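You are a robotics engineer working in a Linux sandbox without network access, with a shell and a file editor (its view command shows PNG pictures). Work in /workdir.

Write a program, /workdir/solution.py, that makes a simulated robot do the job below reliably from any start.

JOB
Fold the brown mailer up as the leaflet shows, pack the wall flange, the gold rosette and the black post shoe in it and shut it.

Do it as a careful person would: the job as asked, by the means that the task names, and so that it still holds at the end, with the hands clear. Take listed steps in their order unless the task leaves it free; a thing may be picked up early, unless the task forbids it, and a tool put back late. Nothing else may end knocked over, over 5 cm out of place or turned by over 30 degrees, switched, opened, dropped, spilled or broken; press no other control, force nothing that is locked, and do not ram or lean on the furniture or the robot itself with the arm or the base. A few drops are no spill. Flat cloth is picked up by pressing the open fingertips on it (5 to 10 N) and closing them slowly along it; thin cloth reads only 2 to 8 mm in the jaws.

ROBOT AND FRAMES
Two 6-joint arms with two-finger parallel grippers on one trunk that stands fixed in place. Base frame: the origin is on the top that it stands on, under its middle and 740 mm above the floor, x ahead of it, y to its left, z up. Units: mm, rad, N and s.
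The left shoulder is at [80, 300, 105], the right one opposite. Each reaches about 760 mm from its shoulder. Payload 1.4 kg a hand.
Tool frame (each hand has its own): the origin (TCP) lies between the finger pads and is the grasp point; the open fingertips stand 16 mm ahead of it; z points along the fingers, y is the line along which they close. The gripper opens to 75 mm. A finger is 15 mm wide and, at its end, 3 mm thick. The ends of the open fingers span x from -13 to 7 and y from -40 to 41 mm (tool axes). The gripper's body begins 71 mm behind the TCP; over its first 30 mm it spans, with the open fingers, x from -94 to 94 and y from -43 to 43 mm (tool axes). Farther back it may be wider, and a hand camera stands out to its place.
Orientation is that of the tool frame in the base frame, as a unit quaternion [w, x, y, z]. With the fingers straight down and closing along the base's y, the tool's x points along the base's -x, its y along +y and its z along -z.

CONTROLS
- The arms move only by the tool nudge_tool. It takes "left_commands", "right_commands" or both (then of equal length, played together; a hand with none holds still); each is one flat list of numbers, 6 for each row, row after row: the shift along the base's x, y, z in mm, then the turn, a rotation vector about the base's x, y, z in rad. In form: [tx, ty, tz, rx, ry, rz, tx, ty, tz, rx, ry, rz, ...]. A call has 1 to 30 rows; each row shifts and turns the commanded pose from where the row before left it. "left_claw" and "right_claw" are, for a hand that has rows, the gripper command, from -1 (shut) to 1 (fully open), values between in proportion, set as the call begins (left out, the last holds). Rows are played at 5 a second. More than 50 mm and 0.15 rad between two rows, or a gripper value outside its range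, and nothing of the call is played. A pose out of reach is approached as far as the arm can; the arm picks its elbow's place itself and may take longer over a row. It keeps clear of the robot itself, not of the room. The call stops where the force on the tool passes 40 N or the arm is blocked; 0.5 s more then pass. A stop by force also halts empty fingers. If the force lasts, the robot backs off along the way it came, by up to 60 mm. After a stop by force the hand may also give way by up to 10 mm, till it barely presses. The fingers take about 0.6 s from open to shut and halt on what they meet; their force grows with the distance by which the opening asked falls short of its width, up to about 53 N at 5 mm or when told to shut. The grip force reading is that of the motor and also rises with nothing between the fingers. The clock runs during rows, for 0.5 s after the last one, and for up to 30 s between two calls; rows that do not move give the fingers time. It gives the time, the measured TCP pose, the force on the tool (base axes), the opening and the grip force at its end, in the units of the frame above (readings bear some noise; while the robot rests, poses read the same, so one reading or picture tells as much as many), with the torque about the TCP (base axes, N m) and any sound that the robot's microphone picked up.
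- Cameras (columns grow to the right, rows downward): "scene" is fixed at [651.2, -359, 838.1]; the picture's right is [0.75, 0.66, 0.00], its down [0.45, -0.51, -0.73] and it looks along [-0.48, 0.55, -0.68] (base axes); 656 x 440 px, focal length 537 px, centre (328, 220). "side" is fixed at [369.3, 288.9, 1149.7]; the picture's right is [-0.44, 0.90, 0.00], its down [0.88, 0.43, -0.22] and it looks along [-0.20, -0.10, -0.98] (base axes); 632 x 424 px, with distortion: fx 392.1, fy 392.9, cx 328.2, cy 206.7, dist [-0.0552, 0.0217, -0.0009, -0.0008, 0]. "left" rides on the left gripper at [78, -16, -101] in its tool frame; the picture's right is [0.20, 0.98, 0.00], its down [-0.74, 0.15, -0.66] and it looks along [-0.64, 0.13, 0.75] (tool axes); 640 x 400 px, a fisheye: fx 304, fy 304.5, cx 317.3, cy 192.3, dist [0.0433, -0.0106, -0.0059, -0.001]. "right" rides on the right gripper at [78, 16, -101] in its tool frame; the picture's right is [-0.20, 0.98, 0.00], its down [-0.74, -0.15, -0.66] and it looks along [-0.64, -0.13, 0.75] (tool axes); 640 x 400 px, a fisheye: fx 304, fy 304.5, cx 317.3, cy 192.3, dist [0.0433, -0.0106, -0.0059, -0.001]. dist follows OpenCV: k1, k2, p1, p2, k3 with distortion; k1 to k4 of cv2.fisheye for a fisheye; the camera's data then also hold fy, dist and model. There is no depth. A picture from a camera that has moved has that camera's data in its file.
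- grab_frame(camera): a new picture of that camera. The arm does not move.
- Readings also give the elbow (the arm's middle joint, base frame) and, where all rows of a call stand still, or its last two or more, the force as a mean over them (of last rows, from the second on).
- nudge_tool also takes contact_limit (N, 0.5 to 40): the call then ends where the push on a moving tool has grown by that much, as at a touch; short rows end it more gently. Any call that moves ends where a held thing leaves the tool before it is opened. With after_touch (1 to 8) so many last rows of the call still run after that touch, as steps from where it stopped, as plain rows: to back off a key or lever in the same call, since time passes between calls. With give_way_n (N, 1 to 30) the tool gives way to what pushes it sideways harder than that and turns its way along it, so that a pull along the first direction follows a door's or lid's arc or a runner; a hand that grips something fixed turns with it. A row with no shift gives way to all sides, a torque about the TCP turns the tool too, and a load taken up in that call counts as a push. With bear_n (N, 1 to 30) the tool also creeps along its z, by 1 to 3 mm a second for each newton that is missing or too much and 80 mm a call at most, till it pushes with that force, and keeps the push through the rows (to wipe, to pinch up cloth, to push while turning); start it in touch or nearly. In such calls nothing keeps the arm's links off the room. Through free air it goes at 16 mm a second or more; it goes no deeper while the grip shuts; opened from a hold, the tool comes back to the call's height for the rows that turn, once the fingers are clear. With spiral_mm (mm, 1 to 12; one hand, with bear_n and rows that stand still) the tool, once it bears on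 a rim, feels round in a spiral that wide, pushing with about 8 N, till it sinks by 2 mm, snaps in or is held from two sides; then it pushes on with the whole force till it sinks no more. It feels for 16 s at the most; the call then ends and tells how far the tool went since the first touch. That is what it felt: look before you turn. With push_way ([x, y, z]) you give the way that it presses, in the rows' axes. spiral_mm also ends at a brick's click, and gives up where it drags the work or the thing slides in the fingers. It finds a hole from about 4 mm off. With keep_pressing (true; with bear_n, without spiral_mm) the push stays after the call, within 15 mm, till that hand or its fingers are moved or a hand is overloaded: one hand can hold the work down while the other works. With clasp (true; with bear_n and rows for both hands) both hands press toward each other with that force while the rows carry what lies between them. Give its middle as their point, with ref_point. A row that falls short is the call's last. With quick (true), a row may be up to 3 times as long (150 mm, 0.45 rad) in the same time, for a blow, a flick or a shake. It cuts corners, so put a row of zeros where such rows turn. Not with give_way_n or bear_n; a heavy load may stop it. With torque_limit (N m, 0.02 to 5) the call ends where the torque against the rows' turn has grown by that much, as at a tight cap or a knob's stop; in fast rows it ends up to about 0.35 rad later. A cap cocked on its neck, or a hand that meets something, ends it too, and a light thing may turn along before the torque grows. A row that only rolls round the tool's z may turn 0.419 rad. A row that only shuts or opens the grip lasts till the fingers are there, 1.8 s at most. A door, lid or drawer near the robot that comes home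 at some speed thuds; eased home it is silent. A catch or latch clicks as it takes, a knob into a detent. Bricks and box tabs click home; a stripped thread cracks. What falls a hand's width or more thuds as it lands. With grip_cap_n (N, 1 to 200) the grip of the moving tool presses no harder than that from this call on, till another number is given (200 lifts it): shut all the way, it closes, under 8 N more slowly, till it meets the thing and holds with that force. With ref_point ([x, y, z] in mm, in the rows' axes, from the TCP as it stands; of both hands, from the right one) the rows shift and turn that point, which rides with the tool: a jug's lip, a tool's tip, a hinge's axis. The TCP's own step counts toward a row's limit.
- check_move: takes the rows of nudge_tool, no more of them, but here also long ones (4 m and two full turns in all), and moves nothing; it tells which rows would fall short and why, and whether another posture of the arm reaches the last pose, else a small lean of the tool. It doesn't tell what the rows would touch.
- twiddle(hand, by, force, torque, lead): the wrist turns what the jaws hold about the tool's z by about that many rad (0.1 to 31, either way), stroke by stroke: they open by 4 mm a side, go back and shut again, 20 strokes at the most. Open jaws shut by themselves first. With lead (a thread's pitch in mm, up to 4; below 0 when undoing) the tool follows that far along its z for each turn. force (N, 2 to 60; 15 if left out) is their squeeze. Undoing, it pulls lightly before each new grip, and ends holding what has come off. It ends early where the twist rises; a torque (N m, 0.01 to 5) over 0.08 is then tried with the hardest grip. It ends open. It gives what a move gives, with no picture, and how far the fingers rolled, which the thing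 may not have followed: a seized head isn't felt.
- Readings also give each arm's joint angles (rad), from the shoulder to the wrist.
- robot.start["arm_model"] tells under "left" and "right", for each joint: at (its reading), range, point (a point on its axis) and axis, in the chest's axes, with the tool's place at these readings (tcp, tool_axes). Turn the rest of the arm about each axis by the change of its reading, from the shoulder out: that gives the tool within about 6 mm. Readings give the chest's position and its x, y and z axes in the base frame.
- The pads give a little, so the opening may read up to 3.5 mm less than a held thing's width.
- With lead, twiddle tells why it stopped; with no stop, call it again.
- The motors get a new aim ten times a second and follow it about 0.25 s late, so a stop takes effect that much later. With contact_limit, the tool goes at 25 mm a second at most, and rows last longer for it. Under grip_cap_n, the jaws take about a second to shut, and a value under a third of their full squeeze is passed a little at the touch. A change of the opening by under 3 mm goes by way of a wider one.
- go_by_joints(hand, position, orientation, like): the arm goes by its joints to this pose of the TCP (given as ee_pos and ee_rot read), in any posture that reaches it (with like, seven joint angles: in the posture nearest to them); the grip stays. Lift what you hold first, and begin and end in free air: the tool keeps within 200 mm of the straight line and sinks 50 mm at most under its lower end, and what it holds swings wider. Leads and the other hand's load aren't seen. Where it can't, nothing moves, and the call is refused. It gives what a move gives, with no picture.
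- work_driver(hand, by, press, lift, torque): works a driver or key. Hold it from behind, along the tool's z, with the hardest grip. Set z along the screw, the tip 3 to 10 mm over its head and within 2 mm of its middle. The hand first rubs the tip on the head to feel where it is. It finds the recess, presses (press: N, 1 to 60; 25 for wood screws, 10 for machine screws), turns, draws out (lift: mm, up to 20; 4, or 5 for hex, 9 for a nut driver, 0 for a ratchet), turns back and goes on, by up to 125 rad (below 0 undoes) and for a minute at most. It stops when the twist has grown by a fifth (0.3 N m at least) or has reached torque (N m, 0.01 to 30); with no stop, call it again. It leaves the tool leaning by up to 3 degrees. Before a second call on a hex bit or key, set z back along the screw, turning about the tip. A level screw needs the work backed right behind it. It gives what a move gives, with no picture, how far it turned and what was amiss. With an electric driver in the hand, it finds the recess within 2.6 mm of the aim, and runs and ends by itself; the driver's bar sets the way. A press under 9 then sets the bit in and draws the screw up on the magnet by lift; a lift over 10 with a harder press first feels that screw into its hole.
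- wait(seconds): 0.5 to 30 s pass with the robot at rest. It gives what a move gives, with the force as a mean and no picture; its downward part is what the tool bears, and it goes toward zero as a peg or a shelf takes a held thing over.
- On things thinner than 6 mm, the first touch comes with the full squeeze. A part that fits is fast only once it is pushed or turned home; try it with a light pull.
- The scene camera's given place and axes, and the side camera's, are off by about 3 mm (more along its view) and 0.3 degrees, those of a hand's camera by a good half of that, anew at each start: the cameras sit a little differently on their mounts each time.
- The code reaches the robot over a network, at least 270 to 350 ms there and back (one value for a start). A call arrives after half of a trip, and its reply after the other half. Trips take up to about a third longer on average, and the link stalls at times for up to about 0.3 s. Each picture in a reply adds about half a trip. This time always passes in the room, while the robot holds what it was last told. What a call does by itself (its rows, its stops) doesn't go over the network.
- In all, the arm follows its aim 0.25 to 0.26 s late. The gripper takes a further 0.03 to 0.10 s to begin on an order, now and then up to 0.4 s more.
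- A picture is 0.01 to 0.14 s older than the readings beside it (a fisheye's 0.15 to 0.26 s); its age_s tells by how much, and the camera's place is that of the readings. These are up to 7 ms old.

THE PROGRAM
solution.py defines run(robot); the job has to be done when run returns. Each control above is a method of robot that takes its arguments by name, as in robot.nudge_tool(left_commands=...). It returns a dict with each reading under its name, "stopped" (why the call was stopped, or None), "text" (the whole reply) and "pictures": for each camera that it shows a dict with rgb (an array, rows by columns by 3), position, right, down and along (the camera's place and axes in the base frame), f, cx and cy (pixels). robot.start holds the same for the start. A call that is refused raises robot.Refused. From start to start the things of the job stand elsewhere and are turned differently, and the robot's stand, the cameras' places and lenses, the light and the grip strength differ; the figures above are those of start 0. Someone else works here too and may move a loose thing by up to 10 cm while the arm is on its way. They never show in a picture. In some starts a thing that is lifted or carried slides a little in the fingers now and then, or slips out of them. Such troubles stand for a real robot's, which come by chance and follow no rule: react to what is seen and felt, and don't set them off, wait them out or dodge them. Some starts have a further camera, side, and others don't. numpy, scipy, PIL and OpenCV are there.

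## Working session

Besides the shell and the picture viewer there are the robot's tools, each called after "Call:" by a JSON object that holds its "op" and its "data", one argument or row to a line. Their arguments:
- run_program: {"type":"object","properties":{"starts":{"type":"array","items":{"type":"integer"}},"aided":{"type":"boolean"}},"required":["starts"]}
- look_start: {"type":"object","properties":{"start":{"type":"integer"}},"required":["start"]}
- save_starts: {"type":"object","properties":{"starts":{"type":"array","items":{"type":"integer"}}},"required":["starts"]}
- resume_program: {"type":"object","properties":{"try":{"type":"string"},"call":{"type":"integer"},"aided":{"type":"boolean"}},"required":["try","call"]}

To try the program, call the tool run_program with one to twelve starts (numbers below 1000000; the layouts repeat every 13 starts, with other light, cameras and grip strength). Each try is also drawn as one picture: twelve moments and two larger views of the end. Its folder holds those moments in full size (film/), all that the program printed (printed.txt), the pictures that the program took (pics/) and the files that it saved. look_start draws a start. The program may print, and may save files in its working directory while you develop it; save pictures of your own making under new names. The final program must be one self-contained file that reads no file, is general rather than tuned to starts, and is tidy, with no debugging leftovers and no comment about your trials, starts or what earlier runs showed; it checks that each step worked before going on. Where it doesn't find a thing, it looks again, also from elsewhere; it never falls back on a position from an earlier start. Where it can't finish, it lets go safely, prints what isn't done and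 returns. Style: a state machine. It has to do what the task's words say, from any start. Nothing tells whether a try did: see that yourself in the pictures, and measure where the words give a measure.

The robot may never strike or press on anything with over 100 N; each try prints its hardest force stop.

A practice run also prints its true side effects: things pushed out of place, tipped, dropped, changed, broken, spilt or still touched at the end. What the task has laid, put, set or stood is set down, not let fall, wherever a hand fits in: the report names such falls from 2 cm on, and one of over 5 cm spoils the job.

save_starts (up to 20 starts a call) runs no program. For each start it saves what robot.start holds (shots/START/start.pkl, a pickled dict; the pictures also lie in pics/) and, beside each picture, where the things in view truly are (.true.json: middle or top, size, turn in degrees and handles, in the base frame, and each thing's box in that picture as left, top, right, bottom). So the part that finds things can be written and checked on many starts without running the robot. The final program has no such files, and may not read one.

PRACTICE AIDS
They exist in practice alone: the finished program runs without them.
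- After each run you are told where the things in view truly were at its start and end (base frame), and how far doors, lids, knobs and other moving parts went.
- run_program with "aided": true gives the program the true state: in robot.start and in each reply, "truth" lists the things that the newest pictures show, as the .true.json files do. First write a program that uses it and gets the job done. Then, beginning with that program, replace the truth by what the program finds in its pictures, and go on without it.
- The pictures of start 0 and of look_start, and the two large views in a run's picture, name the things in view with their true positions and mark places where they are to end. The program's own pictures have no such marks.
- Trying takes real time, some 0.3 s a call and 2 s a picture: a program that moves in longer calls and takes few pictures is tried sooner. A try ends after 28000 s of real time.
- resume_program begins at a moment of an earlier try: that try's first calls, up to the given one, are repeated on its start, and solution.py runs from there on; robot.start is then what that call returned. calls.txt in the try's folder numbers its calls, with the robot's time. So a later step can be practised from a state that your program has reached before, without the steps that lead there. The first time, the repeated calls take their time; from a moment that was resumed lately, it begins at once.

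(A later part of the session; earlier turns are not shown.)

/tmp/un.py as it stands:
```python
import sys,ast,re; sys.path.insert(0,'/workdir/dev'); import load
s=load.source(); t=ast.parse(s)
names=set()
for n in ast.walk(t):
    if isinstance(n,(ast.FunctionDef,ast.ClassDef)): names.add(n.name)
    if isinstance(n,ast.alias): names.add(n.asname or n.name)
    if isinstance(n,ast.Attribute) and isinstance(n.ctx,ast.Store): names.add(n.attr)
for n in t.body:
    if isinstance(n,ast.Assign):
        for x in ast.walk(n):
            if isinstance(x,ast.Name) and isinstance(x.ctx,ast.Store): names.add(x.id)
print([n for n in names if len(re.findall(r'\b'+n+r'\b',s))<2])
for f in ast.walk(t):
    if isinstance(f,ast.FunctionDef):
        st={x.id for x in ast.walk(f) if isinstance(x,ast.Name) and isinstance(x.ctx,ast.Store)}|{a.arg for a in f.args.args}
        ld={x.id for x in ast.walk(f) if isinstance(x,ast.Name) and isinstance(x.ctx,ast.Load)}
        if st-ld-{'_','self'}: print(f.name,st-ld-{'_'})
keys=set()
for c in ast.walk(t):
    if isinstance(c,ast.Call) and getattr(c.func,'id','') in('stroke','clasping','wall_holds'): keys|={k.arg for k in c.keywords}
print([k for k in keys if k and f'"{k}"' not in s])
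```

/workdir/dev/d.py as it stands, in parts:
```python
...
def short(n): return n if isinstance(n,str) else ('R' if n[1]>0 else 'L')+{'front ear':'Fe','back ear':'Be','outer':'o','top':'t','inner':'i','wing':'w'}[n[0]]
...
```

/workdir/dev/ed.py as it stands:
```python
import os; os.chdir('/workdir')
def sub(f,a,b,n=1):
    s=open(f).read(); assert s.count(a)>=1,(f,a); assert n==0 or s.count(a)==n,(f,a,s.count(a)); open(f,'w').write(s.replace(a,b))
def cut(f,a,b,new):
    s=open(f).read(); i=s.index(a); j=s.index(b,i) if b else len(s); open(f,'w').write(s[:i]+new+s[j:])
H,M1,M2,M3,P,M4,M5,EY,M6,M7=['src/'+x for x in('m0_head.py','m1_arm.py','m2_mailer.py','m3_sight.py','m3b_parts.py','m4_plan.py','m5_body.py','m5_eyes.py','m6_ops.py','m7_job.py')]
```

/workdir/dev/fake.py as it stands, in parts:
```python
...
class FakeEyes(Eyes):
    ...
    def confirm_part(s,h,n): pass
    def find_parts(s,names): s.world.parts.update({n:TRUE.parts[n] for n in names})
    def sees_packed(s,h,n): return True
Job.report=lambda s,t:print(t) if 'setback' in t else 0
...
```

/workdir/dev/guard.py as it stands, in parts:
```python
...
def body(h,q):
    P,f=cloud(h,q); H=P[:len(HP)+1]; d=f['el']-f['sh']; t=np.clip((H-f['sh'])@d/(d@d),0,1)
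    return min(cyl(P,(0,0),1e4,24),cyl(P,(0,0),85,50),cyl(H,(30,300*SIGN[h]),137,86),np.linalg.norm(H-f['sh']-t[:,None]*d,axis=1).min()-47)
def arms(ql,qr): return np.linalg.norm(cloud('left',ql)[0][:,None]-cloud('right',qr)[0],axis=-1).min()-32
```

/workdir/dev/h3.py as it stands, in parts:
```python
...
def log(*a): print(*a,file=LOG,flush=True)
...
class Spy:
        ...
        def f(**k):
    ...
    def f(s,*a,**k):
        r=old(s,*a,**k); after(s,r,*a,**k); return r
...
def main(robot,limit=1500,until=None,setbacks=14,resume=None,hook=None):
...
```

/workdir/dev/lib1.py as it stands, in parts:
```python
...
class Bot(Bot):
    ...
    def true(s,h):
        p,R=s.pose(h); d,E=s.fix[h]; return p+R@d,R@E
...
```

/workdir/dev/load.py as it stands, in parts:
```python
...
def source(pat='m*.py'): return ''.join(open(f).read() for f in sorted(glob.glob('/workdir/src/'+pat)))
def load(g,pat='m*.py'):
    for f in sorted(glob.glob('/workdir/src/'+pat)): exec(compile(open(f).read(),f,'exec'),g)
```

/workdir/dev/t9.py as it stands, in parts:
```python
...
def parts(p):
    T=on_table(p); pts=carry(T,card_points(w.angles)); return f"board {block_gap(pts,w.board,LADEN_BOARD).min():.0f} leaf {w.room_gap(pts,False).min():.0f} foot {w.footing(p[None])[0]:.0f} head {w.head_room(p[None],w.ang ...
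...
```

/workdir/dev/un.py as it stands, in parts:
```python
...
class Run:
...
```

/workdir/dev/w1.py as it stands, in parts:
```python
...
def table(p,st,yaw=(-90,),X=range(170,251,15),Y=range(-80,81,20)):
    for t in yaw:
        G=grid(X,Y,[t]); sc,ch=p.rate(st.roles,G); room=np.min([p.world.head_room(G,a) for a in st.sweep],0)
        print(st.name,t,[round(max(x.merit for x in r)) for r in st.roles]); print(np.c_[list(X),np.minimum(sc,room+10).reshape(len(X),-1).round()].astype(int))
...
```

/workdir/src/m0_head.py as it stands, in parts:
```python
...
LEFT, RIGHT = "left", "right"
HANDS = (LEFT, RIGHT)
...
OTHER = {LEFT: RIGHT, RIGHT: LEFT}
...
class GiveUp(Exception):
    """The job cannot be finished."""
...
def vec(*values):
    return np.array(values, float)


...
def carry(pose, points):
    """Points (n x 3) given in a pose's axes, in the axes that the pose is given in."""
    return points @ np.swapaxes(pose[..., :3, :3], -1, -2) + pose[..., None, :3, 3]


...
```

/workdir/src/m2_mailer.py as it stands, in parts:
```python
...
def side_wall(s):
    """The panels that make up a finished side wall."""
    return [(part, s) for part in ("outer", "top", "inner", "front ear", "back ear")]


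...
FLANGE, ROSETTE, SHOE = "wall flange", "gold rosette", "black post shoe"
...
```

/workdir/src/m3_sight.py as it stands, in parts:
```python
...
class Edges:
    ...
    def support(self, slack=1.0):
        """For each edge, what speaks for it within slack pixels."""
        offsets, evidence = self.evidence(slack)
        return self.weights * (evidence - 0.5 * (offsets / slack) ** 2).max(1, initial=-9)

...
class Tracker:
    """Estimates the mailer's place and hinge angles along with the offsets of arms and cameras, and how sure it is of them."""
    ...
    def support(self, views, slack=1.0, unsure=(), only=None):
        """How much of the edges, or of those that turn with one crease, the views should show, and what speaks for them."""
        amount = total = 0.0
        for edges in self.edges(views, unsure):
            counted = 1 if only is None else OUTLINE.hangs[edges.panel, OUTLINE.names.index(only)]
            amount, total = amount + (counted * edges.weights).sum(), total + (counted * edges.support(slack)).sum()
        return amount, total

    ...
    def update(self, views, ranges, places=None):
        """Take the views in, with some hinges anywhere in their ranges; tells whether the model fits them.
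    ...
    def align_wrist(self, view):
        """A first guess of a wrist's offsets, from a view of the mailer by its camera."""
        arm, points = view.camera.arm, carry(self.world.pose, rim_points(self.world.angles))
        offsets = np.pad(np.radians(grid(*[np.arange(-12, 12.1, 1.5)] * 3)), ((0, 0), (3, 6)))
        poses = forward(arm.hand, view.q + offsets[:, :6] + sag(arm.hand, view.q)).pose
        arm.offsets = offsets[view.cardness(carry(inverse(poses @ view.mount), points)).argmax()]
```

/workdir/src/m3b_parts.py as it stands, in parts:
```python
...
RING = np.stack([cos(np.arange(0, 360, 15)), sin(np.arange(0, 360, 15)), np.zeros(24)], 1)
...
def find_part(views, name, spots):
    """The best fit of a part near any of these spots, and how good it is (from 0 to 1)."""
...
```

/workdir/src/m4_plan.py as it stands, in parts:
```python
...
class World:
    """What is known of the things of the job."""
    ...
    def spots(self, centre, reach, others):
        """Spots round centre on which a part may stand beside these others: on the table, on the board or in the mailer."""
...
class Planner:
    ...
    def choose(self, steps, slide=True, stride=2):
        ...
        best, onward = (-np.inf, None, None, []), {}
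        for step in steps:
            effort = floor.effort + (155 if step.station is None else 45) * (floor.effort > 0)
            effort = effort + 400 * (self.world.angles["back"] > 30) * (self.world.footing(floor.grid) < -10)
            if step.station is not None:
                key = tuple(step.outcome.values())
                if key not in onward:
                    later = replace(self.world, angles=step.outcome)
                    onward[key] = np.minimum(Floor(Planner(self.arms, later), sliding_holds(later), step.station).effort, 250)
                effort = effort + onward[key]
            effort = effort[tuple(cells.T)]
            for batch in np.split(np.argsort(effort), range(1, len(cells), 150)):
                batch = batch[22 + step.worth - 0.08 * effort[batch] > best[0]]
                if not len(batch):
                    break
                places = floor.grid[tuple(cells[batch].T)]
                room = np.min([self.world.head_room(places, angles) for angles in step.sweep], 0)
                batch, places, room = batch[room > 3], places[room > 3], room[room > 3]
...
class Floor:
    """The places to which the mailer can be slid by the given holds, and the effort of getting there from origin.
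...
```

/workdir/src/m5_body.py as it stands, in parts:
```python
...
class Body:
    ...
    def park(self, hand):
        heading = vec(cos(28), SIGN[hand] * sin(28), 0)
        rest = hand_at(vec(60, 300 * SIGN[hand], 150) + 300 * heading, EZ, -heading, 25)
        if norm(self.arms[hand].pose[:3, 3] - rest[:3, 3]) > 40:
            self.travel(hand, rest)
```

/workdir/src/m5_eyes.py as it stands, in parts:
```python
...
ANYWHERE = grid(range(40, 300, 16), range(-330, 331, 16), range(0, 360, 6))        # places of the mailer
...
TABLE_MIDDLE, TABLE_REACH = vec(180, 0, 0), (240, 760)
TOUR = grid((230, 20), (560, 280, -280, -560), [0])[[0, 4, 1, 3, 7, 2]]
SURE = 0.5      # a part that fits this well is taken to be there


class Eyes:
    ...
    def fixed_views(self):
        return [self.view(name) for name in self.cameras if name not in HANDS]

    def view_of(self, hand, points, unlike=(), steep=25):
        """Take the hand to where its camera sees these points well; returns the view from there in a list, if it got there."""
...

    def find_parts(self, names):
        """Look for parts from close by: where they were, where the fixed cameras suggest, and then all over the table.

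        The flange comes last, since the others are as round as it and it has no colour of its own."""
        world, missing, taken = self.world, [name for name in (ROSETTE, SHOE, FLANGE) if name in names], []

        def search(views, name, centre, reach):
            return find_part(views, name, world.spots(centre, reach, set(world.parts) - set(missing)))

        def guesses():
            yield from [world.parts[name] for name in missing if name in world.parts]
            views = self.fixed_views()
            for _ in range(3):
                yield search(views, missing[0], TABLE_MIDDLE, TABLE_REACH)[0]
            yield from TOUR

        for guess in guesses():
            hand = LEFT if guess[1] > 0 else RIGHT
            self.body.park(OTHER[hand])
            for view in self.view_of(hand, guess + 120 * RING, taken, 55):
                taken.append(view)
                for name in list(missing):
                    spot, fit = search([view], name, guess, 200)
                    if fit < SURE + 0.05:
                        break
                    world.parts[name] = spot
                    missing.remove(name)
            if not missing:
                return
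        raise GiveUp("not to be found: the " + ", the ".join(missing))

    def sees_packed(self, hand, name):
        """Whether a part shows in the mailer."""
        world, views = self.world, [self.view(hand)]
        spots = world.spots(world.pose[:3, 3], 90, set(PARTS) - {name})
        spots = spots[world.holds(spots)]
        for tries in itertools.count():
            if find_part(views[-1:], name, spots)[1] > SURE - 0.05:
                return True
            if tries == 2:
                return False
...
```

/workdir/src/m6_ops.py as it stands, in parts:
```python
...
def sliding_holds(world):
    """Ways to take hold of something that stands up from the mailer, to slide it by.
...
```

View /workdir/v/a.png

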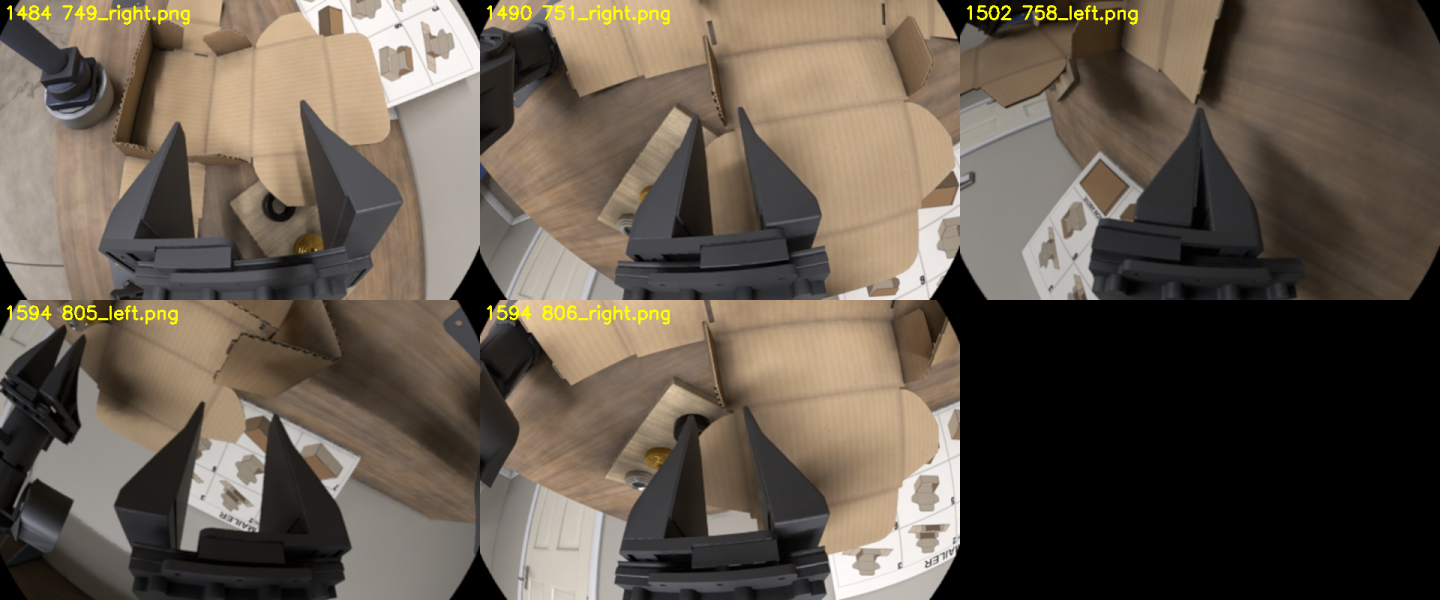

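```bash
cd /workdir; cat > /tmp/g5.py <<'E'
import sys; sys.path.insert(0,'/workdir/dev')
from un import *
for start in map(int,sys.argv[1:]):
    R=Run(87,start); w=World(); has=[n for n in R.cams if any(n in f for f in R.files)]; T=Tracker(w,[R.cams[n] for n in has]); w.place=TABLE_MIDDLE
    F=[f for f in R.files if not os.path.basename(f).startswith('000')]; nf=len(has)-2
    V=[R.view(f) for f in F[:nf]]; print(start,T.update(V,{},ANYWHERE),w.place); i=nf
    for h in HANDS:
        fitted=0
        while h in F[i]:
            v=R.view(F[i]); i+=1
            if not fitted: T.align_wrist(v)
            ok=T.update([v],{}); fitted+=ok; print(' ',h,ok,np.round(T.support([v],1.5)),end='')
        V=[R.view(f) for f in F[i:i+nf]]; i+=nf; print(T.update(V,{}),w.place)
    for h in HANDS: a=R.arms[h]; print(h,np.degrees(a.offsets[:6]),a.offsets[6:],R.cams[h].offsets)
E
./R /tmp/g5.py 16911 16908 2>&1 | cut -c1-260
cat > dev/e1.py <<'E'
from ed import *
sub(M4,'''                    onward[key] = np.minimum(Floor(Planner(self.arms, later), sliding_holds(later), step.station).effort, 250)
''','''                    way_on = Floor(Planner(self.arms, later), sliding_holds(later), step.station, stride)
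                    onward[key] = np.minimum(way_on.effort, 250)
''')
cut(EY,'    def find_parts','    def sees_packed','''    def find_parts(self, names):
        """Look for parts from close by: where they were, where the fixed cameras suggest, and then all over the table.

        What may be one of them is looked at again from elsewhere. The flange is told last, since the others are as
        round as it and it has no colour of its own."""
        world, missing, taken = self.world, [name for name in (ROSETTE, SHOE, FLANGE) if name in names], []

        def search(views, name, centre, reach):
            return find_part(views, name, world.spots(centre, reach, set(world.parts) - set(missing)))

        def guesses():
            yield from [world.parts[name] for name in missing if name in world.parts]
            for _ in range(2):
                views = self.fixed_views()
                yield from [search(views, name, TABLE_MIDDLE, TABLE_REACH)[0] for name in missing]
                yield from TOUR

        def look_at(spot, radius):
            """Returns the spots at which parts that are still missing may be."""
            hand, leads = LEFT if spot[1] > 0 else RIGHT, []
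            self.body.park(OTHER[hand])
            for view in self.view_of(hand, spot + radius * RING, taken, 55):
                taken.append(view)
                for name in list(missing):
                    at, fit = search([view], name, spot, 200)
                    if fit > SURE + 0.05 and (name != FLANGE or len(missing) == 1):
                        world.parts[name] = at
                        missing.remove(name)
                    elif fit > FAINT:
                        leads.append(at)
            return leads

        for guess in guesses():
            leads = look_at(guess, 120)
            for radius in (50, 80, 50):
                leads = leads and look_at(leads[0], radius)
            if not missing:
                return
        raise GiveUp("not to be found: the " + ", the ".join(missing))

''')
sub(EY,'''SURE = 0.5      # a part that fits this well is taken to be there
''','''SURE = 0.5      # a part that fits this well is taken to be there
FAINT = 0.3     # and this well, it may be there
''')
E
python3 dev/e1.py
cat > /tmp/g6.py <<'E'
import sys; sys.path.insert(0,'/workdir/dev')
from un import *
R=Run(87,16907); w=World(); w.place=vec(115,-113,-91)
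for v in R.views(51,200):
    c=carry(v.pose,vec(0,-.25,1)[None]*260)[0]*(1,1,0); t=time.time()
    print(v.n,c,*[f'{n[-5:]} {s[:2].round()} {f:.2f}' for n in(ROSETTE,SHOE,FLANGE) for s,f in [find_part([v],n,w.spots(c,200,[]))]],f'{time.time()-t:.1f}')
E
./R /tmp/g6.py
```

```text
16911 True [137.9  78.  286.4]
  left True [158. 148.]  left True [89. 70.]  left True [135. 100.]  left True [133. 107.]  left True [117. 105.]True [137.5  78.3 286.4]
  right True [167. 155.]  right True [172. 150.]  right True [175. 153.]  right True [168. 150.]  right True [169. 148.]True [138.5  77.6 286.3]
left [ 0.1  0.   0.2  1.   0.1 -0.6] [ 4.8 -1.9 -1.6 -0.1 -0.2 -0. ] [ 0.4  0.6  1.  -0.1  0.  -0. ]
right [ 0.2 -0.3  0.1 -2.6  1.3 -1.7] [-11.7   1.4  -1.4   0.1  -0.3   0. ] [-0.2  0.4  0.4 -0.  -0.  -0. ]
16908 True [132.4 105.4 260.4]
  left True [132. 123.]  left True [133. 122.]  left True [177. 163.]  left True [127. 112.]  left True [172. 157.]True [133.2 106.  260.3]
  right True [182. 160.]  right True [162. 139.]  right True [179. 163.]  right True [171. 151.]  right True [167. 161.]True [134.9 106.  260.5]
left [-0.3  0.   0.1 -1.1 -0.3  0.7] [-4.5 -1.1  0.4 -0.  -0.2  0. ] [-0.2 -0.3  0.1  0.  -0.  -0. ]
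right [-0.8 -0.4  0.2 -7.3 -1.9 -2.5] [-30.2  -1.6   0.9  -0.1  -0.2  -0. ] [ 0.4 -0.8  0.3  0.   0.1  0.1]
54 [ 235. -408.   -0.] sette [ 194. -503.] 0.52  shoe [ 184. -417.] 0.35 lange [ 174. -422.] 0.70 0.2
59 [ 244.1 -372.1    0. ] sette [ 205. -501.] 0.30  shoe [ 225. -580.] 0.77 lange [ 227. -579.] 0.76 0.2
63 [ 284.7 -374.3   -0. ] sette [ 206. -504.] 0.37  shoe [ 195. -419.] 0.34 lange [ 191. -418.] 0.50 0.2
70 [244.4 530.7   0. ] sette [361. 585.] 0.08  shoe [391. 373.] 0.22 lange [396. 377.] 0.36 0.2
75 [ 48.9 533.6   0. ] sette [ 64. 412.] 0.09  shoe [ 88. 707.] 0.19 lange [ 86. 708.] 0.38 0.2
79 [290.9 321.5   0. ] sette [107. 117.] 0.08  shoe [187. 304.] 0.20 lange [136. 156.] 0.35 0.2
84 [ 265.6 -561.6    0. ] sette [ 203. -500.] 0.35  shoe [ 225. -581.] 0.72 lange [ 224. -580.] 0.78 0.2
87 [  44.6 -570.     0. ] sette [ 199. -504.] 0.22  shoe [  74. -462.] 0.18 lange [  42. -476.] 0.31 0.2
91 [ 220.7 -238.8   -0. ] sette [ 213. -380.] 0.15  shoe [  55. -430.] 0.18 lange [ 161. -343.] 0.38 0.2
```

```bash
cd /workdir; cat > dev/e1.py <<'E'
from ed import *
sub(EY,'''            hand, leads = LEFT if spot[1] > 0 else RIGHT, []
''','''            hand, faint, found = LEFT if spot[1] > 0 else RIGHT, [], []
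''')
sub(EY,'''                        missing.remove(name)
                    elif fit > FAINT:
                        leads.append(at)
            return leads
''','''                        missing.remove(name)
                        found.append(at)
                    elif fit > FAINT[name]:
                        faint.append(at)
            return faint + found if missing else []
''')
sub(EY,'"""Returns the spots at which parts that are still missing may be."""','"""Returns the spots at or near which parts that are still missing may be."""')
sub(EY,'FAINT = 0.3     # and this well, it may be there','FAINT = {ROSETTE: 0.27, SHOE: 0.3, FLANGE: 0.42}        # and this well, it may be there')
E
python3 dev/e1.py
cat >> dev/x2.py <<'E'
def W(j,tag):
    h3.S.seen=set()
    for c in('side','scene'):
        if c in j.eyes.cameras: j.body.robot.grab_frame(camera=c)
    a=h3.S.true.angles; f=lambda n:f"{short(n)}={a[n]:.0f}{'' if n in h3.S.seen else '?'}"
    log('  T',h3.S.n,tag,*[f(n) for n in ['front','back']+side_wall(1)+side_wall(-1)],'err',j.world.place-h3.S.true.place,'tilt',h3.S.tilt)
def E(j):
    st=int(os.getcwd().split('start')[-1])
    if st==16907: h3.S.until='FLAPS'
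    old=d.press_home
    def ph(body,hand,*a):
        W(j,'before'); body.robot.grab_frame(camera=hand); r=old(body,hand,*a); W(j,'after'); return r
    d.press_home=ph
E
cat > solution.py <<'E'
import sys; sys.path.insert(0,'/workdir/dev')
import h3,x2
def run(robot): h3.main(robot,limit=1380,setbacks=11,until='PACK',hook=x2.E)
E
python3 -c "
import sys; sys.path.insert(0,'dev'); import load, ast; ast.parse(load.source())"
```

```text
(no output)
```

Call:
{"op": "run_program", "data": {
  "starts": [16911,16908,18211,16907],
  "aided": true
}}

```text
start 16911: the program ran to its end; ended at 1467 s after 673 calls; force stops 0; side effects: fittings box right back ear is still touched; fittings box left back ear is still touched; fittings box left front ear is still touched; picture: runs/088_start16911/film.png
truly, at the start (base frame, mm): brown mailer middle [140.0, 79.0, 2.0], turned -74.0 degrees; wall flange middle [344.0, -350.0, 24.0], turned 25.0 degrees; brown mailer inside top [144.0, 80.0, 3.0], turned -74.0 degrees; gold rosette middle [307.0, -273.0, 24.0], turned 25.0 degrees; black post shoe middle [271.0, -196.0, 23.0], turned 25.0 degrees; order board middle [307.0, -273.0, 8.0], turned 25.0 degrees; brown mailer left lid wing middle [283.0, 239.0, 2.0], turned to 0.0 degrees (shut 90.0, open 0.0); brown mailer tuck flap middle [398.0, 155.0, 2.0], turned to -0.0 degrees (shut 90.0, open 0.0); leaflet middle [540.0, 131.0, 133.0], turned -89.0 degrees; brown mailer lid middle [315.0, 130.0, 2.0], turned to -0.0 degrees (shut 90.0, open 0.0); brown mailer left back ear middle [193.0, 220.0, 2.0], turned to 0.0 degrees (shut 90.0, open 0.0); brown mailer back wall middle [228.0, 105.0, 2.0], turned to -0.0 degrees (shut 90.0, open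 0.0); brown mailer right inner wall middle [199.0, -123.0, 2.0], turned to 0.0 degrees (shut 90.0, open 0.0); brown mailer right lid wing middle [347.0, 21.0, 2.0], turned to 0.0 degrees (shut 90.0, open 0.0); brown mailer right wall top middle [188.0, -87.0, 2.0], turned to 0.0 degrees (shut 90.0, open 0.0); brown mailer left outer wall middle [102.0, 208.0, 2.0], turned to -0.0 degrees (shut 90.0, open 0.0)
truly, at the end (base frame, mm): brown mailer middle [137.0, -24.0, 2.0], turned -100.0 degrees; wall flange middle [344.0, -350.0, 24.0], turned 25.0 degrees; brown mailer inside top [141.0, -24.0, 3.0], turned -100.0 degrees; gold rosette middle [307.0, -273.0, 24.0], turned 25.0 degrees; black post shoe middle [271.0, -196.0, 23.0], turned 25.0 degrees; brown mailer left back ear middle [186.0, 67.0, 36.0], turned to 83.1 degrees (shut 90.0, open 0.0); brown mailer right back ear middle [153.0, -121.0, 36.0], turned to 94.0 degrees (shut 90.0, open 0.0); brown mailer left outer wall middle [161.0, 108.0, 6.0], turned to 7.0 degrees (shut 90.0, open 0.0); brown mailer left front ear middle [123.0, 79.0, 36.0], turned to 81.0 degrees (shut 90.0, open 0.0); brown mailer right front ear middle [89.0, -113.0, 36.0], turned to 87.2 degrees (shut 90.0, open 0.0); brown mailer right outer wall middle [114.0, -156.0, 2.0], turned to 0.0 degrees (shut 90.0, open 0.0); brown mailer left wall top middle [168.0, 146.0, 11.0], turned to 1.4 degrees (shut 90.0, open 0.0); brown mailer left inner wall middle [168.0, 147.0, 46.0], turned to 85.6 degrees (shut 90.0, open 0.0); brown mailer right lid wing middle [176.0, -146.0, 127.0], turned to 0.3 degrees (shut 90.0, open 0.0); brown mailer right wall top middle [107.0, -194.0, 2.0], turned to -0.6 degrees (shut 90.0, open 0.0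); brown mailer back wall middle [194.0, -34.0, 37.0], turned to 88.7 degrees (shut 90.0, open 0.0)
truly, parts that move: brown mailer left lid wing turns from 90 (shut) to 0 (open) degrees: 0 at the start, 0 to 0.6 on the way, 0.4 at the end; brown mailer tuck flap turns from 90 (shut) to 0 (open) degrees: -0 at the start, -0 to -0 on the way, -0 at the end; brown mailer lid turns from 90 (shut) to 0 (open) degrees: -0 at the start, -0.5 to 0.6 on the way, -0.5 at the end; brown mailer left back ear turns from 90 (shut) to 0 (open) degrees: 0 at the start, 0 to 152.5 on the way, 83.1 at the end; brown mailer back wall turns from 90 (shut) to 0 (open) degrees: -0 at the start, -0.5 to 88.7 on the way, 88.7 at the end; brown mailer right inner wall turns from 90 (shut) to 0 (open) degrees: 0 at the start, -0.2 to 34.6 on the way, 14.2 at the end; brown mailer right lid wing turns from 90 (shut) to 0 (open) degrees: 0 at the start, 0 to 0.4 on the way, 0.3 at the end; brown mailer right wall top turns from 90 (shut) to 0 (open) degrees: 0 at the start, -0.6 to 4.4 on the way, -0.6 at the end

start 16908: the program ran to its end; ended at 1312 s after 582 calls; force stops 1, the hardest at 48 N; side effects: fittings box left side is still touched; picture: runs/088_start16908/film.png
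truly, at the start (base frame, mm): brown mailer middle [136.0, 109.0, 2.0], turned -100.0 degrees; wall flange middle [252.0, -291.0, 24.0], turned -10.0 degrees; brown mailer inside top [140.0, 108.0, 3.0], turned -100.0 degrees; gold rosette middle [266.0, -207.0, 24.0], turned -10.0 degrees; black post shoe middle [281.0, -124.0, 23.0], turned -10.0 degrees; brown mailer left lid wing middle [334.0, 190.0, 2.0], turned to 0.0 degrees (shut 90.0, open 0.0); order board middle [266.0, -207.0, 8.0], turned -10.0 degrees; brown mailer left back ear middle [245.0, 212.0, 2.0], turned to 0.0 degrees (shut 90.0, open 0.0); leaflet middle [538.0, 112.0, 133.0], turned -87.0 degrees; brown mailer left inner wall middle [171.0, 317.0, 2.0], turned to 0.0 degrees (shut 90.0, open 0.0); brown mailer tuck flap middle [401.0, 64.0, 2.0], turned to -0.0 degrees (shut 90.0, open 0.0); brown mailer lid middle [316.0, 79.0, 2.0], turned to -0.0 degrees (shut 90.0, open 0.0); brown mailer left wall top middle [165.0, 279.0, 2.0], turned to 0.0 degrees (shut 90.0, open 0.0); brown mailer left outer wall middle [158.0, 241.0, 2.0], turned to -0.0 degrees (shut 90.0, open 0.0); brown mailer back wall middle [227.0, 94.0, 2.0], turned to -0.0 degrees (shut 90.0, open 0.0); brown mailer right lid wing middle [297.0, -33.0, 2.0], turned to 0.0 degrees (shut 90.0, open 0.0)
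truly, at the end (base frame, mm): brown mailer middle [93.0, 122.0, 18.0], turned -80.0 degrees; wall flange middle [252.0, -291.0, 24.0], turned -10.0 degrees; brown mailer inside top [97.0, 122.0, 18.0], turned -80.0 degrees; gold rosette middle [266.0, -207.0, 24.0], turned -10.0 degrees; black post shoe middle [281.0, -124.0, 23.0], turned -10.0 degrees; brown mailer left lid wing middle [251.0, 265.0, 4.0], turned to 0.7 degrees (shut 90.0, open 0.0); order board middle [266.0, -207.0, 8.0], turned -10.0 degrees; brown mailer left back ear middle [163.0, 234.0, 28.0], turned to 82.0 degrees (shut 90.0, open 0.0); brown mailer left inner wall middle [57.0, 329.0, 18.0], turned to -0.1 degrees (shut 90.0, open 0.0); brown mailer tuck flap middle [356.0, 168.0, 5.0], turned to 0.1 degrees (shut 90.0, open 0.0); brown mailer left wall top middle [63.0, 292.0, 18.0], turned to -0.1 degrees (shut 90.0, open 0.0); brown mailer lid middle [271.0, 153.0, 4.0], turned to -0.6 degrees (shut 90.0, open 0.0); brown mailer left outer wall middle [70.0, 254.0, 18.0], turned to 0.1 degrees (shut 90.0, open 0.0); brown mailer back wall middle [182.0, 137.0, 3.0], turned to 17.5 degrees (shut 90.0, open 0.0); brown mailer left front ear middle [2.0, 208.0, 70.0], turned to -76.6 degrees (shut 90.0, open 0.0); leaflet middle [538.0, 112.0, 133.0], turned -87.0 degrees
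truly, parts that move: brown mailer left lid wing turns from 90 (shut) to 0 (open) degrees: 0 at the start, 0 to 1.3 on the way, 0.7 at the end; brown mailer left back ear turns from 90 (shut) to 0 (open) degrees: 0 at the start, 0 to 152.3 on the way, 82 at the end; brown mailer left inner wall turns from 90 (shut) to 0 (open) degrees: 0 at the start, -0.3 to 0 on the way, -0.1 at the end; brown mailer tuck flap turns from 90 (shut) to 0 (open) degrees: -0 at the start, -0 to 0.2 on the way, 0.1 at the end; brown mailer lid turns from 90 (shut) to 0 (open) degrees: -0 at the start, -1.3 to 0.5 on the way, -0.6 at the end; brown mailer left wall top turns from 90 (shut) to 0 (open) degrees: 0 at the start, -0.4 to 0.1 on the way, -0.1 at the end; brown mailer left outer wall turns from 90 (shut) to 0 (open) degrees: -0 at the start, -0 to 4.7 on the way, 0.1 at the end; brown mailer back wall turns from 90 (shut) to 0 (open) degrees: -0 at the start, -0.6 to 46.8 on the way, 17.5 at the end

start 18211: the program ran to its end; ended at 1367 s after 616 calls; force stops 0; side effects: fittings box right front ear is still touched; fittings box left back ear is still touched; picture: runs/088_start18211/film.png
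truly, at the start (base frame, mm): brown mailer middle [140.0, 79.0, 2.0], turned -74.0 degrees; wall flange middle [344.0, -350.0, 24.0], turned 25.0 degrees; brown mailer inside top [144.0, 80.0, 3.0], turned -74.0 degrees; gold rosette middle [307.0, -273.0, 24.0], turned 25.0 degrees; black post shoe middle [271.0, -196.0, 23.0], turned 25.0 degrees; order board middle [307.0, -273.0, 8.0], turned 25.0 degrees; brown mailer left lid wing middle [283.0, 239.0, 2.0], turned to 0.0 degrees (shut 90.0, open 0.0); brown mailer tuck flap middle [398.0, 155.0, 2.0], turned to -0.0 degrees (shut 90.0, open 0.0); leaflet middle [540.0, 131.0, 133.0], turned -89.0 degrees; brown mailer lid middle [315.0, 130.0, 2.0], turned to -0.0 degrees (shut 90.0, open 0.0); brown mailer left back ear middle [193.0, 220.0, 2.0], turned to 0.0 degrees (shut 90.0, open 0.0); brown mailer back wall middle [228.0, 105.0, 2.0], turned to -0.0 degrees (shut 90.0, open 0.0); brown mailer right inner wall middle [199.0, -123.0, 2.0], turned to 0.0 degrees (shut 90.0, open 0.0); brown mailer right lid wing middle [347.0, 21.0, 2.0], turned to 0.0 degrees (shut 90.0, open 0.0); brown mailer right wall top middle [188.0, -87.0, 2.0], turned to 0.0 degrees (shut 90.0, open 0.0); brown mailer left outer wall middle [102.0, 208.0, 2.0], turned to -0.0 degrees (shut 90.0, open 0.0)
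truly, at the end (base frame, mm): brown mailer middle [192.0, 201.0, 2.0], turned -142.0 degrees; wall flange middle [344.0, -350.0, 24.0], turned 25.0 degrees; brown mailer inside top [195.0, 198.0, 3.0], turned -142.0 degrees; gold rosette middle [307.0, -273.0, 24.0], turned 25.0 degrees; black post shoe middle [271.0, -196.0, 23.0], turned 25.0 degrees; brown mailer left back ear middle [286.0, 236.0, 35.0], turned to 89.4 degrees (shut 90.0, open 0.0); brown mailer left outer wall middle [298.0, 284.0, 2.0], turned to 0.1 degrees (shut 90.0, open 0.0); brown mailer left front ear middle [255.0, 312.0, 36.0], turned to 23.8 degrees (shut 90.0, open 0.0); brown mailer left wall top middle [329.0, 307.0, 2.0], turned to 0.7 degrees (shut 90.0, open 0.0); brown mailer back wall middle [226.0, 158.0, 37.0], turned to 92.4 degrees (shut 90.0, open 0.0); brown mailer left lid wing middle [313.0, 231.0, 127.0], turned to 1.2 degrees (shut 90.0, open 0.0); brown mailer front wall middle [156.0, 248.0, 37.0], turned to 85.6 degrees (shut 90.0, open 0.0); brown mailer left inner wall middle [359.0, 331.0, 3.0], turned to 0.8 degrees (shut 90.0, open 0.0); brown mailer lid middle [224.0, 161.0, 127.0], turned to 0.2 degrees (shut 90.0, open 0.0); brown mailer right back ear middle [136.0, 119.0, 35.0], turned to 89.7 degrees (shut 90.0, open 0.0); brown mailer tuck flap middle [221.0, 164.0, 214.0], turned to 0.5 degrees (shut 90.0, open 0.0)
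truly, parts that move: brown mailer left lid wing turns from 90 (shut) to 0 (open) degrees: 0 at the start, 0 to 1.3 on the way, 1.2 at the end; brown mailer tuck flap turns from 90 (shut) to 0 (open) degrees: -0 at the start, -0 to 1.3 on the way, 0.5 at the end; brown mailer lid turns from 90 (shut) to 0 (open) degrees: -0 at the start, -0.7 to 4.9 on the way, 0.2 at the end; brown mailer left back ear turns from 90 (shut) to 0 (open) degrees: 0 at the start, 0 to 152.4 on the way, 89.4 at the end; brown mailer back wall turns from 90 (shut) to 0 (open) degrees: -0 at the start, -4.4 to 92.4 on the way, 92.4 at the end; brown mailer right inner wall turns from 90 (shut) to 0 (open) degrees: 0 at the start, -0.1 to 0 on the way, -0 at the end; brown mailer right lid wing turns from 90 (shut) to 0 (open) degrees: 0 at the start, 0 to 1.1 on the way, 0.8 at the end; brown mailer right wall top turns from 90 (shut) to 0 (open) degrees: 0 at the start, -0.1 to 0.1 on the way, 0.1 at the end

start 16907: the program ran to its end; ended at 77 s after 47 calls; force stops 0; side effects: none; picture: runs/088_start16907/film.png
truly, at the start (base frame, mm): brown mailer middle [115.0, -113.0, 2.0], turned -91.0 degrees; wall flange middle [179.0, -419.0, 24.0], turned -167.0 degrees; brown mailer inside top [119.0, -113.0, 3.0], turned -91.0 degrees; gold rosette middle [199.0, -502.0, 24.0], turned -167.0 degrees; black post shoe middle [218.0, -584.0, 23.0], turned -167.0 degrees; brown mailer right lid wing middle [295.0, -230.0, 2.0], turned to 0.0 degrees (shut 90.0, open 0.0); brown mailer tuck flap middle [384.0, -118.0, 2.0], turned to -0.0 degrees (shut 90.0, open 0.0); leaflet middle [532.0, -117.0, 133.0], turned -90.0 degrees; brown mailer right back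 ear middle [203.0, -235.0, 2.0], turned to 0.0 degrees (shut 90.0, open 0.0); brown mailer lid middle [297.0, -116.0, 2.0], turned to -0.0 degrees (shut 90.0, open 0.0); brown mailer back wall middle [207.0, -114.0, 2.0], turned to -0.0 degrees (shut 90.0, open 0.0); order board middle [199.0, -502.0, 8.0], turned -167.0 degrees; brown mailer right wall top middle [111.0, -285.0, 2.0], turned to 0.0 degrees (shut 90.0, open 0.0); brown mailer right inner wall middle [111.0, -324.0, 2.0], turned to 0.0 degrees (shut 90.0, open 0.0); brown mailer right outer wall middle [112.0, -247.0, 2.0], turned to -0.0 degrees (shut 90.0, open 0.0); brown mailer left lid wing middle [299.0, -3.0, 2.0], turned to 0.0 degrees (shut 90.0, open 0.0)
truly, at the end (base frame, mm): brown mailer middle [115.0, -113.0, 2.0], turned -91.0 degrees; wall flange middle [179.0, -419.0, 24.0], turned -167.0 degrees; brown mailer inside top [119.0, -113.0, 3.0], turned -91.0 degrees; gold rosette middle [199.0, -502.0, 24.0], turned -167.0 degrees; black post shoe middle [218.0, -584.0, 23.0], turned -167.0 degrees; order board middle [199.0, -502.0, 8.0], turned -167.0 degrees; brown mailer right inner wall middle [111.0, -324.0, 2.0], turned to 0.0 degrees (shut 90.0, open 0.0); brown mailer right wall top middle [111.0, -285.0, 2.0], turned to 0.0 degrees (shut 90.0, open 0.0); brown mailer right back ear middle [203.0, -235.0, 2.0], turned to 0.0 degrees (shut 90.0, open 0.0); brown mailer right lid wing middle [295.0, -230.0, 2.0], turned to 0.0 degrees (shut 90.0, open 0.0); brown mailer right outer wall middle [112.0, -247.0, 2.0], turned to -0.0 degrees (shut 90.0, open 0.0); brown mailer right front ear middle [22.0, -231.0, 2.0], turned to -0.0 degrees (shut 90.0, open 0.0); brown mailer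 back wall middle [207.0, -114.0, 2.0], turned to -0.0 degrees (shut 90.0, open 0.0); brown mailer lid middle [297.0, -116.0, 2.0], turned to -0.0 degrees (shut 90.0, open 0.0); brown mailer tuck flap middle [384.0, -118.0, 2.0], turned to -0.0 degrees (shut 90.0, open 0.0); brown mailer left inner wall middle [119.0, 98.0, 2.0], turned to 0.0 degrees (shut 90.0, open 0.0)
truly, parts that move: brown mailer right lid wing turns from 90 (shut) to 0 (open) degrees: 0 at the start, 0 to 0 on the way, 0 at the end; brown mailer tuck flap turns from 90 (shut) to 0 (open) degrees: -0 at the start, -0 to -0 on the way, -0 at the end; brown mailer right back ear turns from 90 (shut) to 0 (open) degrees: 0 at the start, 0 to 0 on the way, 0 at the end; brown mailer lid turns from 90 (shut) to 0 (open) degrees: -0 at the start, -0 to -0 on the way, -0 at the end; brown mailer back wall turns from 90 (shut) to 0 (open) degrees: -0 at the start, -0 to -0 on the way, -0 at the end; brown mailer right wall top turns from 90 (shut) to 0 (open) degrees: 0 at the start, 0 to 0 on the way, 0 at the end; brown mailer right inner wall turns from 90 (shut) to 0 (open) degrees: 0 at the start, 0 to 0 on the way, 0 at the end; brown mailer right outer wall turns from 90 (shut) to 0 (open) degrees: -0 at the start, -0 to -0 on the way, -0 at the end
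```

```bash
cd /workdir; ls runs | tail -5; for s in 16908; do echo == $s; grep -E '^(>|##|!!|  =|  T|STOP|END)' runs/088_start$s/log.txt | cut -c1-220 | head -150; done
```

```text
087_start16912
088_start16907
088_start16908
088_start16911
088_start18211
== 16908
## 0 SURVEY t0 wall0 cpu1
  = 41 t55 survey (135,107,-100) err -1,-2,0.5 
## 41 FIND_PARTS t55 wall51 cpu6
## 47 FLAPS t65 wall61 cpu8
> 47 prise 21 left m19 LBe roll=34 [-123.   86.    3.]
  = 66 t106 look (135,110,-100) err 0,-1,-0.5  LBe=15
> 66 crease 17 left m15 LBe first=51 last=108 [-136.   86.   10.]
  = 82 t142 look (133,105,-101) err -0,-2,0.4  LBe=61
> 82 slide left LBe (133,204,-125)
  = 95 t169 look (131,200,-123) err -0,-2,-0.4  LBe=62
> 95 slide left LBe (151,303,-173)
  = 108 t194 look (152,306,-172) err -1,-3,0.2  LBe=62
> 108 prise 26 left m24 front roll=46 [-78. -93.   3.]
  = 125 t234 look (152,305,-172) err -1,-3,0.5  front=9 LBe=60
> 125 prise 26 left m24 front roll=46 [-78. -93.   3.]
  = 142 t270 look (151,303,-172) err -1,-4,0.4  front=9 LBe=60
> 142 prise 26 left m24 front roll=46 [-78. -93.   3.]
  = 159 t308 look (151,303,-171) err 0,-4,-0.4  front=10 LBe=60
> 159 prise 26 left m23 front roll=46 [-78. -93.   3.]
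  = 176 t344 look (151,302,-172) err -0,-4,0.3  front=13 LBe=61
> 176 prise 26 left m23 front roll=46 [-78. -93.   3.]
!! 187   374 s  setback in folding up the front wall and the back ears: a move was stopped
  = 196 t383 look (150,304,-172) err -0,-4,0.1  front=16 LBe=60
> 196 slide left LBe (150,238,176)
  = 209 t414 look (149,243,176) err -1,-5,-0.0  front=16 LBe=62
> 209 slide right LBe (186,139,140)
  = 226 t442 look (182,142,140) err 2,-5,0.4  front=14 LBe=62
> 226 crease 13 left m14 front first=50 last=108 [ -45. -111.   11.]
  = 245 t480 look (174,136,140) err 0,-4,-0.2  front=58 LBe=59
> 245 crease 11 left m9 front first=72 last=156 [-45. -82.  38.]
!! 248   491 s  setback in folding up the front wall and the back ears: the stroke is out of reach
  = 254 t498 look (174,136,140) err -0,-4,-0.2  front=59 LBe=58
> 254 slide left front (156,169,80)
  = 267 t529 look (153,169,81) err -0,-3,-0.2  front=59 LBe=59
> 267 slide right front (174,136,20)
  = 282 t557 look (172,145,21) err 2,-3,0.6  front=59 LBe=56?
> 282 slide right front (172,112,-15)
  = 295 t582 look (172,115,-15) err 0,-4,0.3  front=60 LBe=54?
> 295 crease 20 left m17 front first=86 last=156 [ 45. -83.  37.]
  = 312 t621 look (173,114,-15) err 0,-3,0.4  front=89 RFe=-21? LFe=-22 LBe=42/38!
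> 312 slide left front (155,81,-27)
  = 325 t648 look (157,83,-26) err 1,-3,0.2  front=89 RFe=-18 LFe=-22? LBe=41
> 325 prise 27 left m24 RBe roll=46 [123.  86.   3.]
  = 342 t691 look (158,83,-26) err 1,-2,0.4  front=90 RFe=-17 RBe=25 LFe=-22? LBe=38
> 342 slide right front (122,83,-86)
  = 356 t730 look (118,88,-80) err 3,-2,-0.4  front=89 RFe=-16 RBe=24 LFe=-23? LBe=47?
> 356 crease 20 left m18 LBe first=73 last=108 [-116.   86.   17.]
  = 374 t762 look (117,89,-80) err 0,-3,-0.0  front=89 RFe=-17 RBe=22 LFe=-23 LBe=63
> 374 crease 13 right m13 RBe first=58 last=108 [129.  86.  10.]
  = 392 t798 look (118,94,-80) err 1,-3,0.0  front=86 RFe=-16 RBe=62 LFe=-23? LBe=63?
> 392 crease 15 left m16 RBe first=88 last=152 [112.  86.  21.]
  = 410 t836 look (118,94,-79) err 2,-3,0.5  front=87 RFe=-17 RBe=90 LFe=-23 LBe=62
> 410 slide left RBe (127,61,-85)
  = 423 t887 look (126,61,-84) err 2,-3,-0.1  front=85 RFe=-18? RBe=90 LFe=-23 LBe=62
> 423 crease 14 right m14 LBe first=98 last=152 [-113.   86.   20.]
!! 431   910 s  setback in folding up the front wall and the back ears: a move was stopped
  = 442 t927 look (124,58,-83) err 1,-3,0.5  front=85 RFe=-17 RBe=90 LFe=-23? LBe=82?
## 442 BACK_WALL t927 wall908 cpu179
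> 442 raise_back_wall 7 left m14 RBe [95. 89. 33.]
!! 447   939 s  setback in raising the back wall: the stroke is out of reach
  = 453 t946 look (124,58,-84) err 1,-3,0.5  front=85 RFe=-17? RBe=89 LFe=-23 LBe=83
> 453 raise_back_wall 5 right m5 RBe [95. 81. 33.]
!! 463   971 s  setback in raising the back wall: a move was stopped
  = 473 t983 look (137,45,-86) err -0,-3,0.4 TILT 11 front=93/83! back=6/17! RFe=-18 RBe=90 LFe=-21? LBe=82?
> 473 slide left RBe (137,177,-110)
  = 489 t1008 look (154,78,-94) err 3,-4,0.5 TILT 11 front=101/86! back=6/18! RFe=-18 RBe=92 LFe=-20/-86! LBe=82
> 489 slide left RBe (136,177,-118)
  = 504 t1034 look (159,74,-101) err 4,-3,0.1 TILT 8 front=102/90! back=9/17! RFe=-9/-0! RBe=92 Rt=3? LFe=-21/-93! LBe=83
> 504 slide right front (141,173,-113)
!! 513  1056 s  setback in raising the back wall: the card is not between the pads
  = 518 t1064 look (158,71,-102) err 4,-5,0.4  front=89 back=15 RBe=91 Rt=3 LFe=-21? LBe=82?
  = 522 t1073 look (157,74,-102) err 3,-1,0.2  front=88? back=16 RBe=92 LFe=-21/-93! LBe=83
!! 522  1073 s  setback in raising the back wall: there is no way to raise the back wall
> 522 slide right front (193,206,-42)
  = 541 t1112 look (172,117,-38) err 7,2,-0.5 TILT 17 front=98/80! RBe=88 Rw=-3/1! Rt=3 LFe=-15? LBe=85?
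> 541 slide left RBe (127,183,-116)
  = 557 t1160 look (99,121,-80) err 6,-1,0.1 TILT 16 front=101/80! back=1/18! RBe=91 Rw=-4/1! Ro=4 Rt=5/0! LFe=-15/-77! LBe=84
  = 562 t1199 look (97,120,-80) err 4,-2,-0.0 TILT 16 front=96/80! back=1/18! RBe=91 Ro=4 Rt=5/0! LFe=-12? LBe=84
!! 562  1199 s  setback in raising the back wall: there is no way to raise the back wall
  = 566 t1229 look (98,119,-80) err 5,-3,0.4 TILT 16 front=94/80! back=0/18! RBe=94/90! Ro=4 Rt=5/0! LFe=-13/-77! LBe=84 Lo=4
!! 566  1229 s  setback in raising the back wall: there is no way to raise the back wall
  = 571 t1258 look (97,116,-80) err 4,-6,0.3 TILT 16 front=96/80! back=0/18! RBe=91 Ro=6/0! Rt=5/0! LFe=-9/-77! LBe=85 Lo=4
!! 571  1258 s  setback in raising the back wall: there is no way to raise the back wall
  = 575 t1278 look (95,126,-79) err 2,4,0.5 TILT 16 front=94/80! back=-0/18! RBe=90 Ro=6/0! Rt=5/0! LFe=-13/-77! LBe=85 Lo=4
!! 575  1278 s  setback in raising the back wall: there is no way to raise the back wall
  = 580 t1304 look (97,116,-80) err 4,-6,0.2 TILT 16 front=97/80! back=-0/18! RBe=90 Ro=7/0! Rt=4/0! LFe=-7/-77! LBe=87/82! Lo=4
!! 580  1304 s  setback in raising the back wall: there is no way to raise the back wall
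!! 582 Stopped: too much went wrong in raising the back wall. Not done: raising the back wall; sliding the mailer to where both hands reach it; folding in the front ears; rolling in the side walls; packing the parts; fol
END 582 BACK_WALL t1312 wall1373 cpu349 setbacks 12 rss502
```

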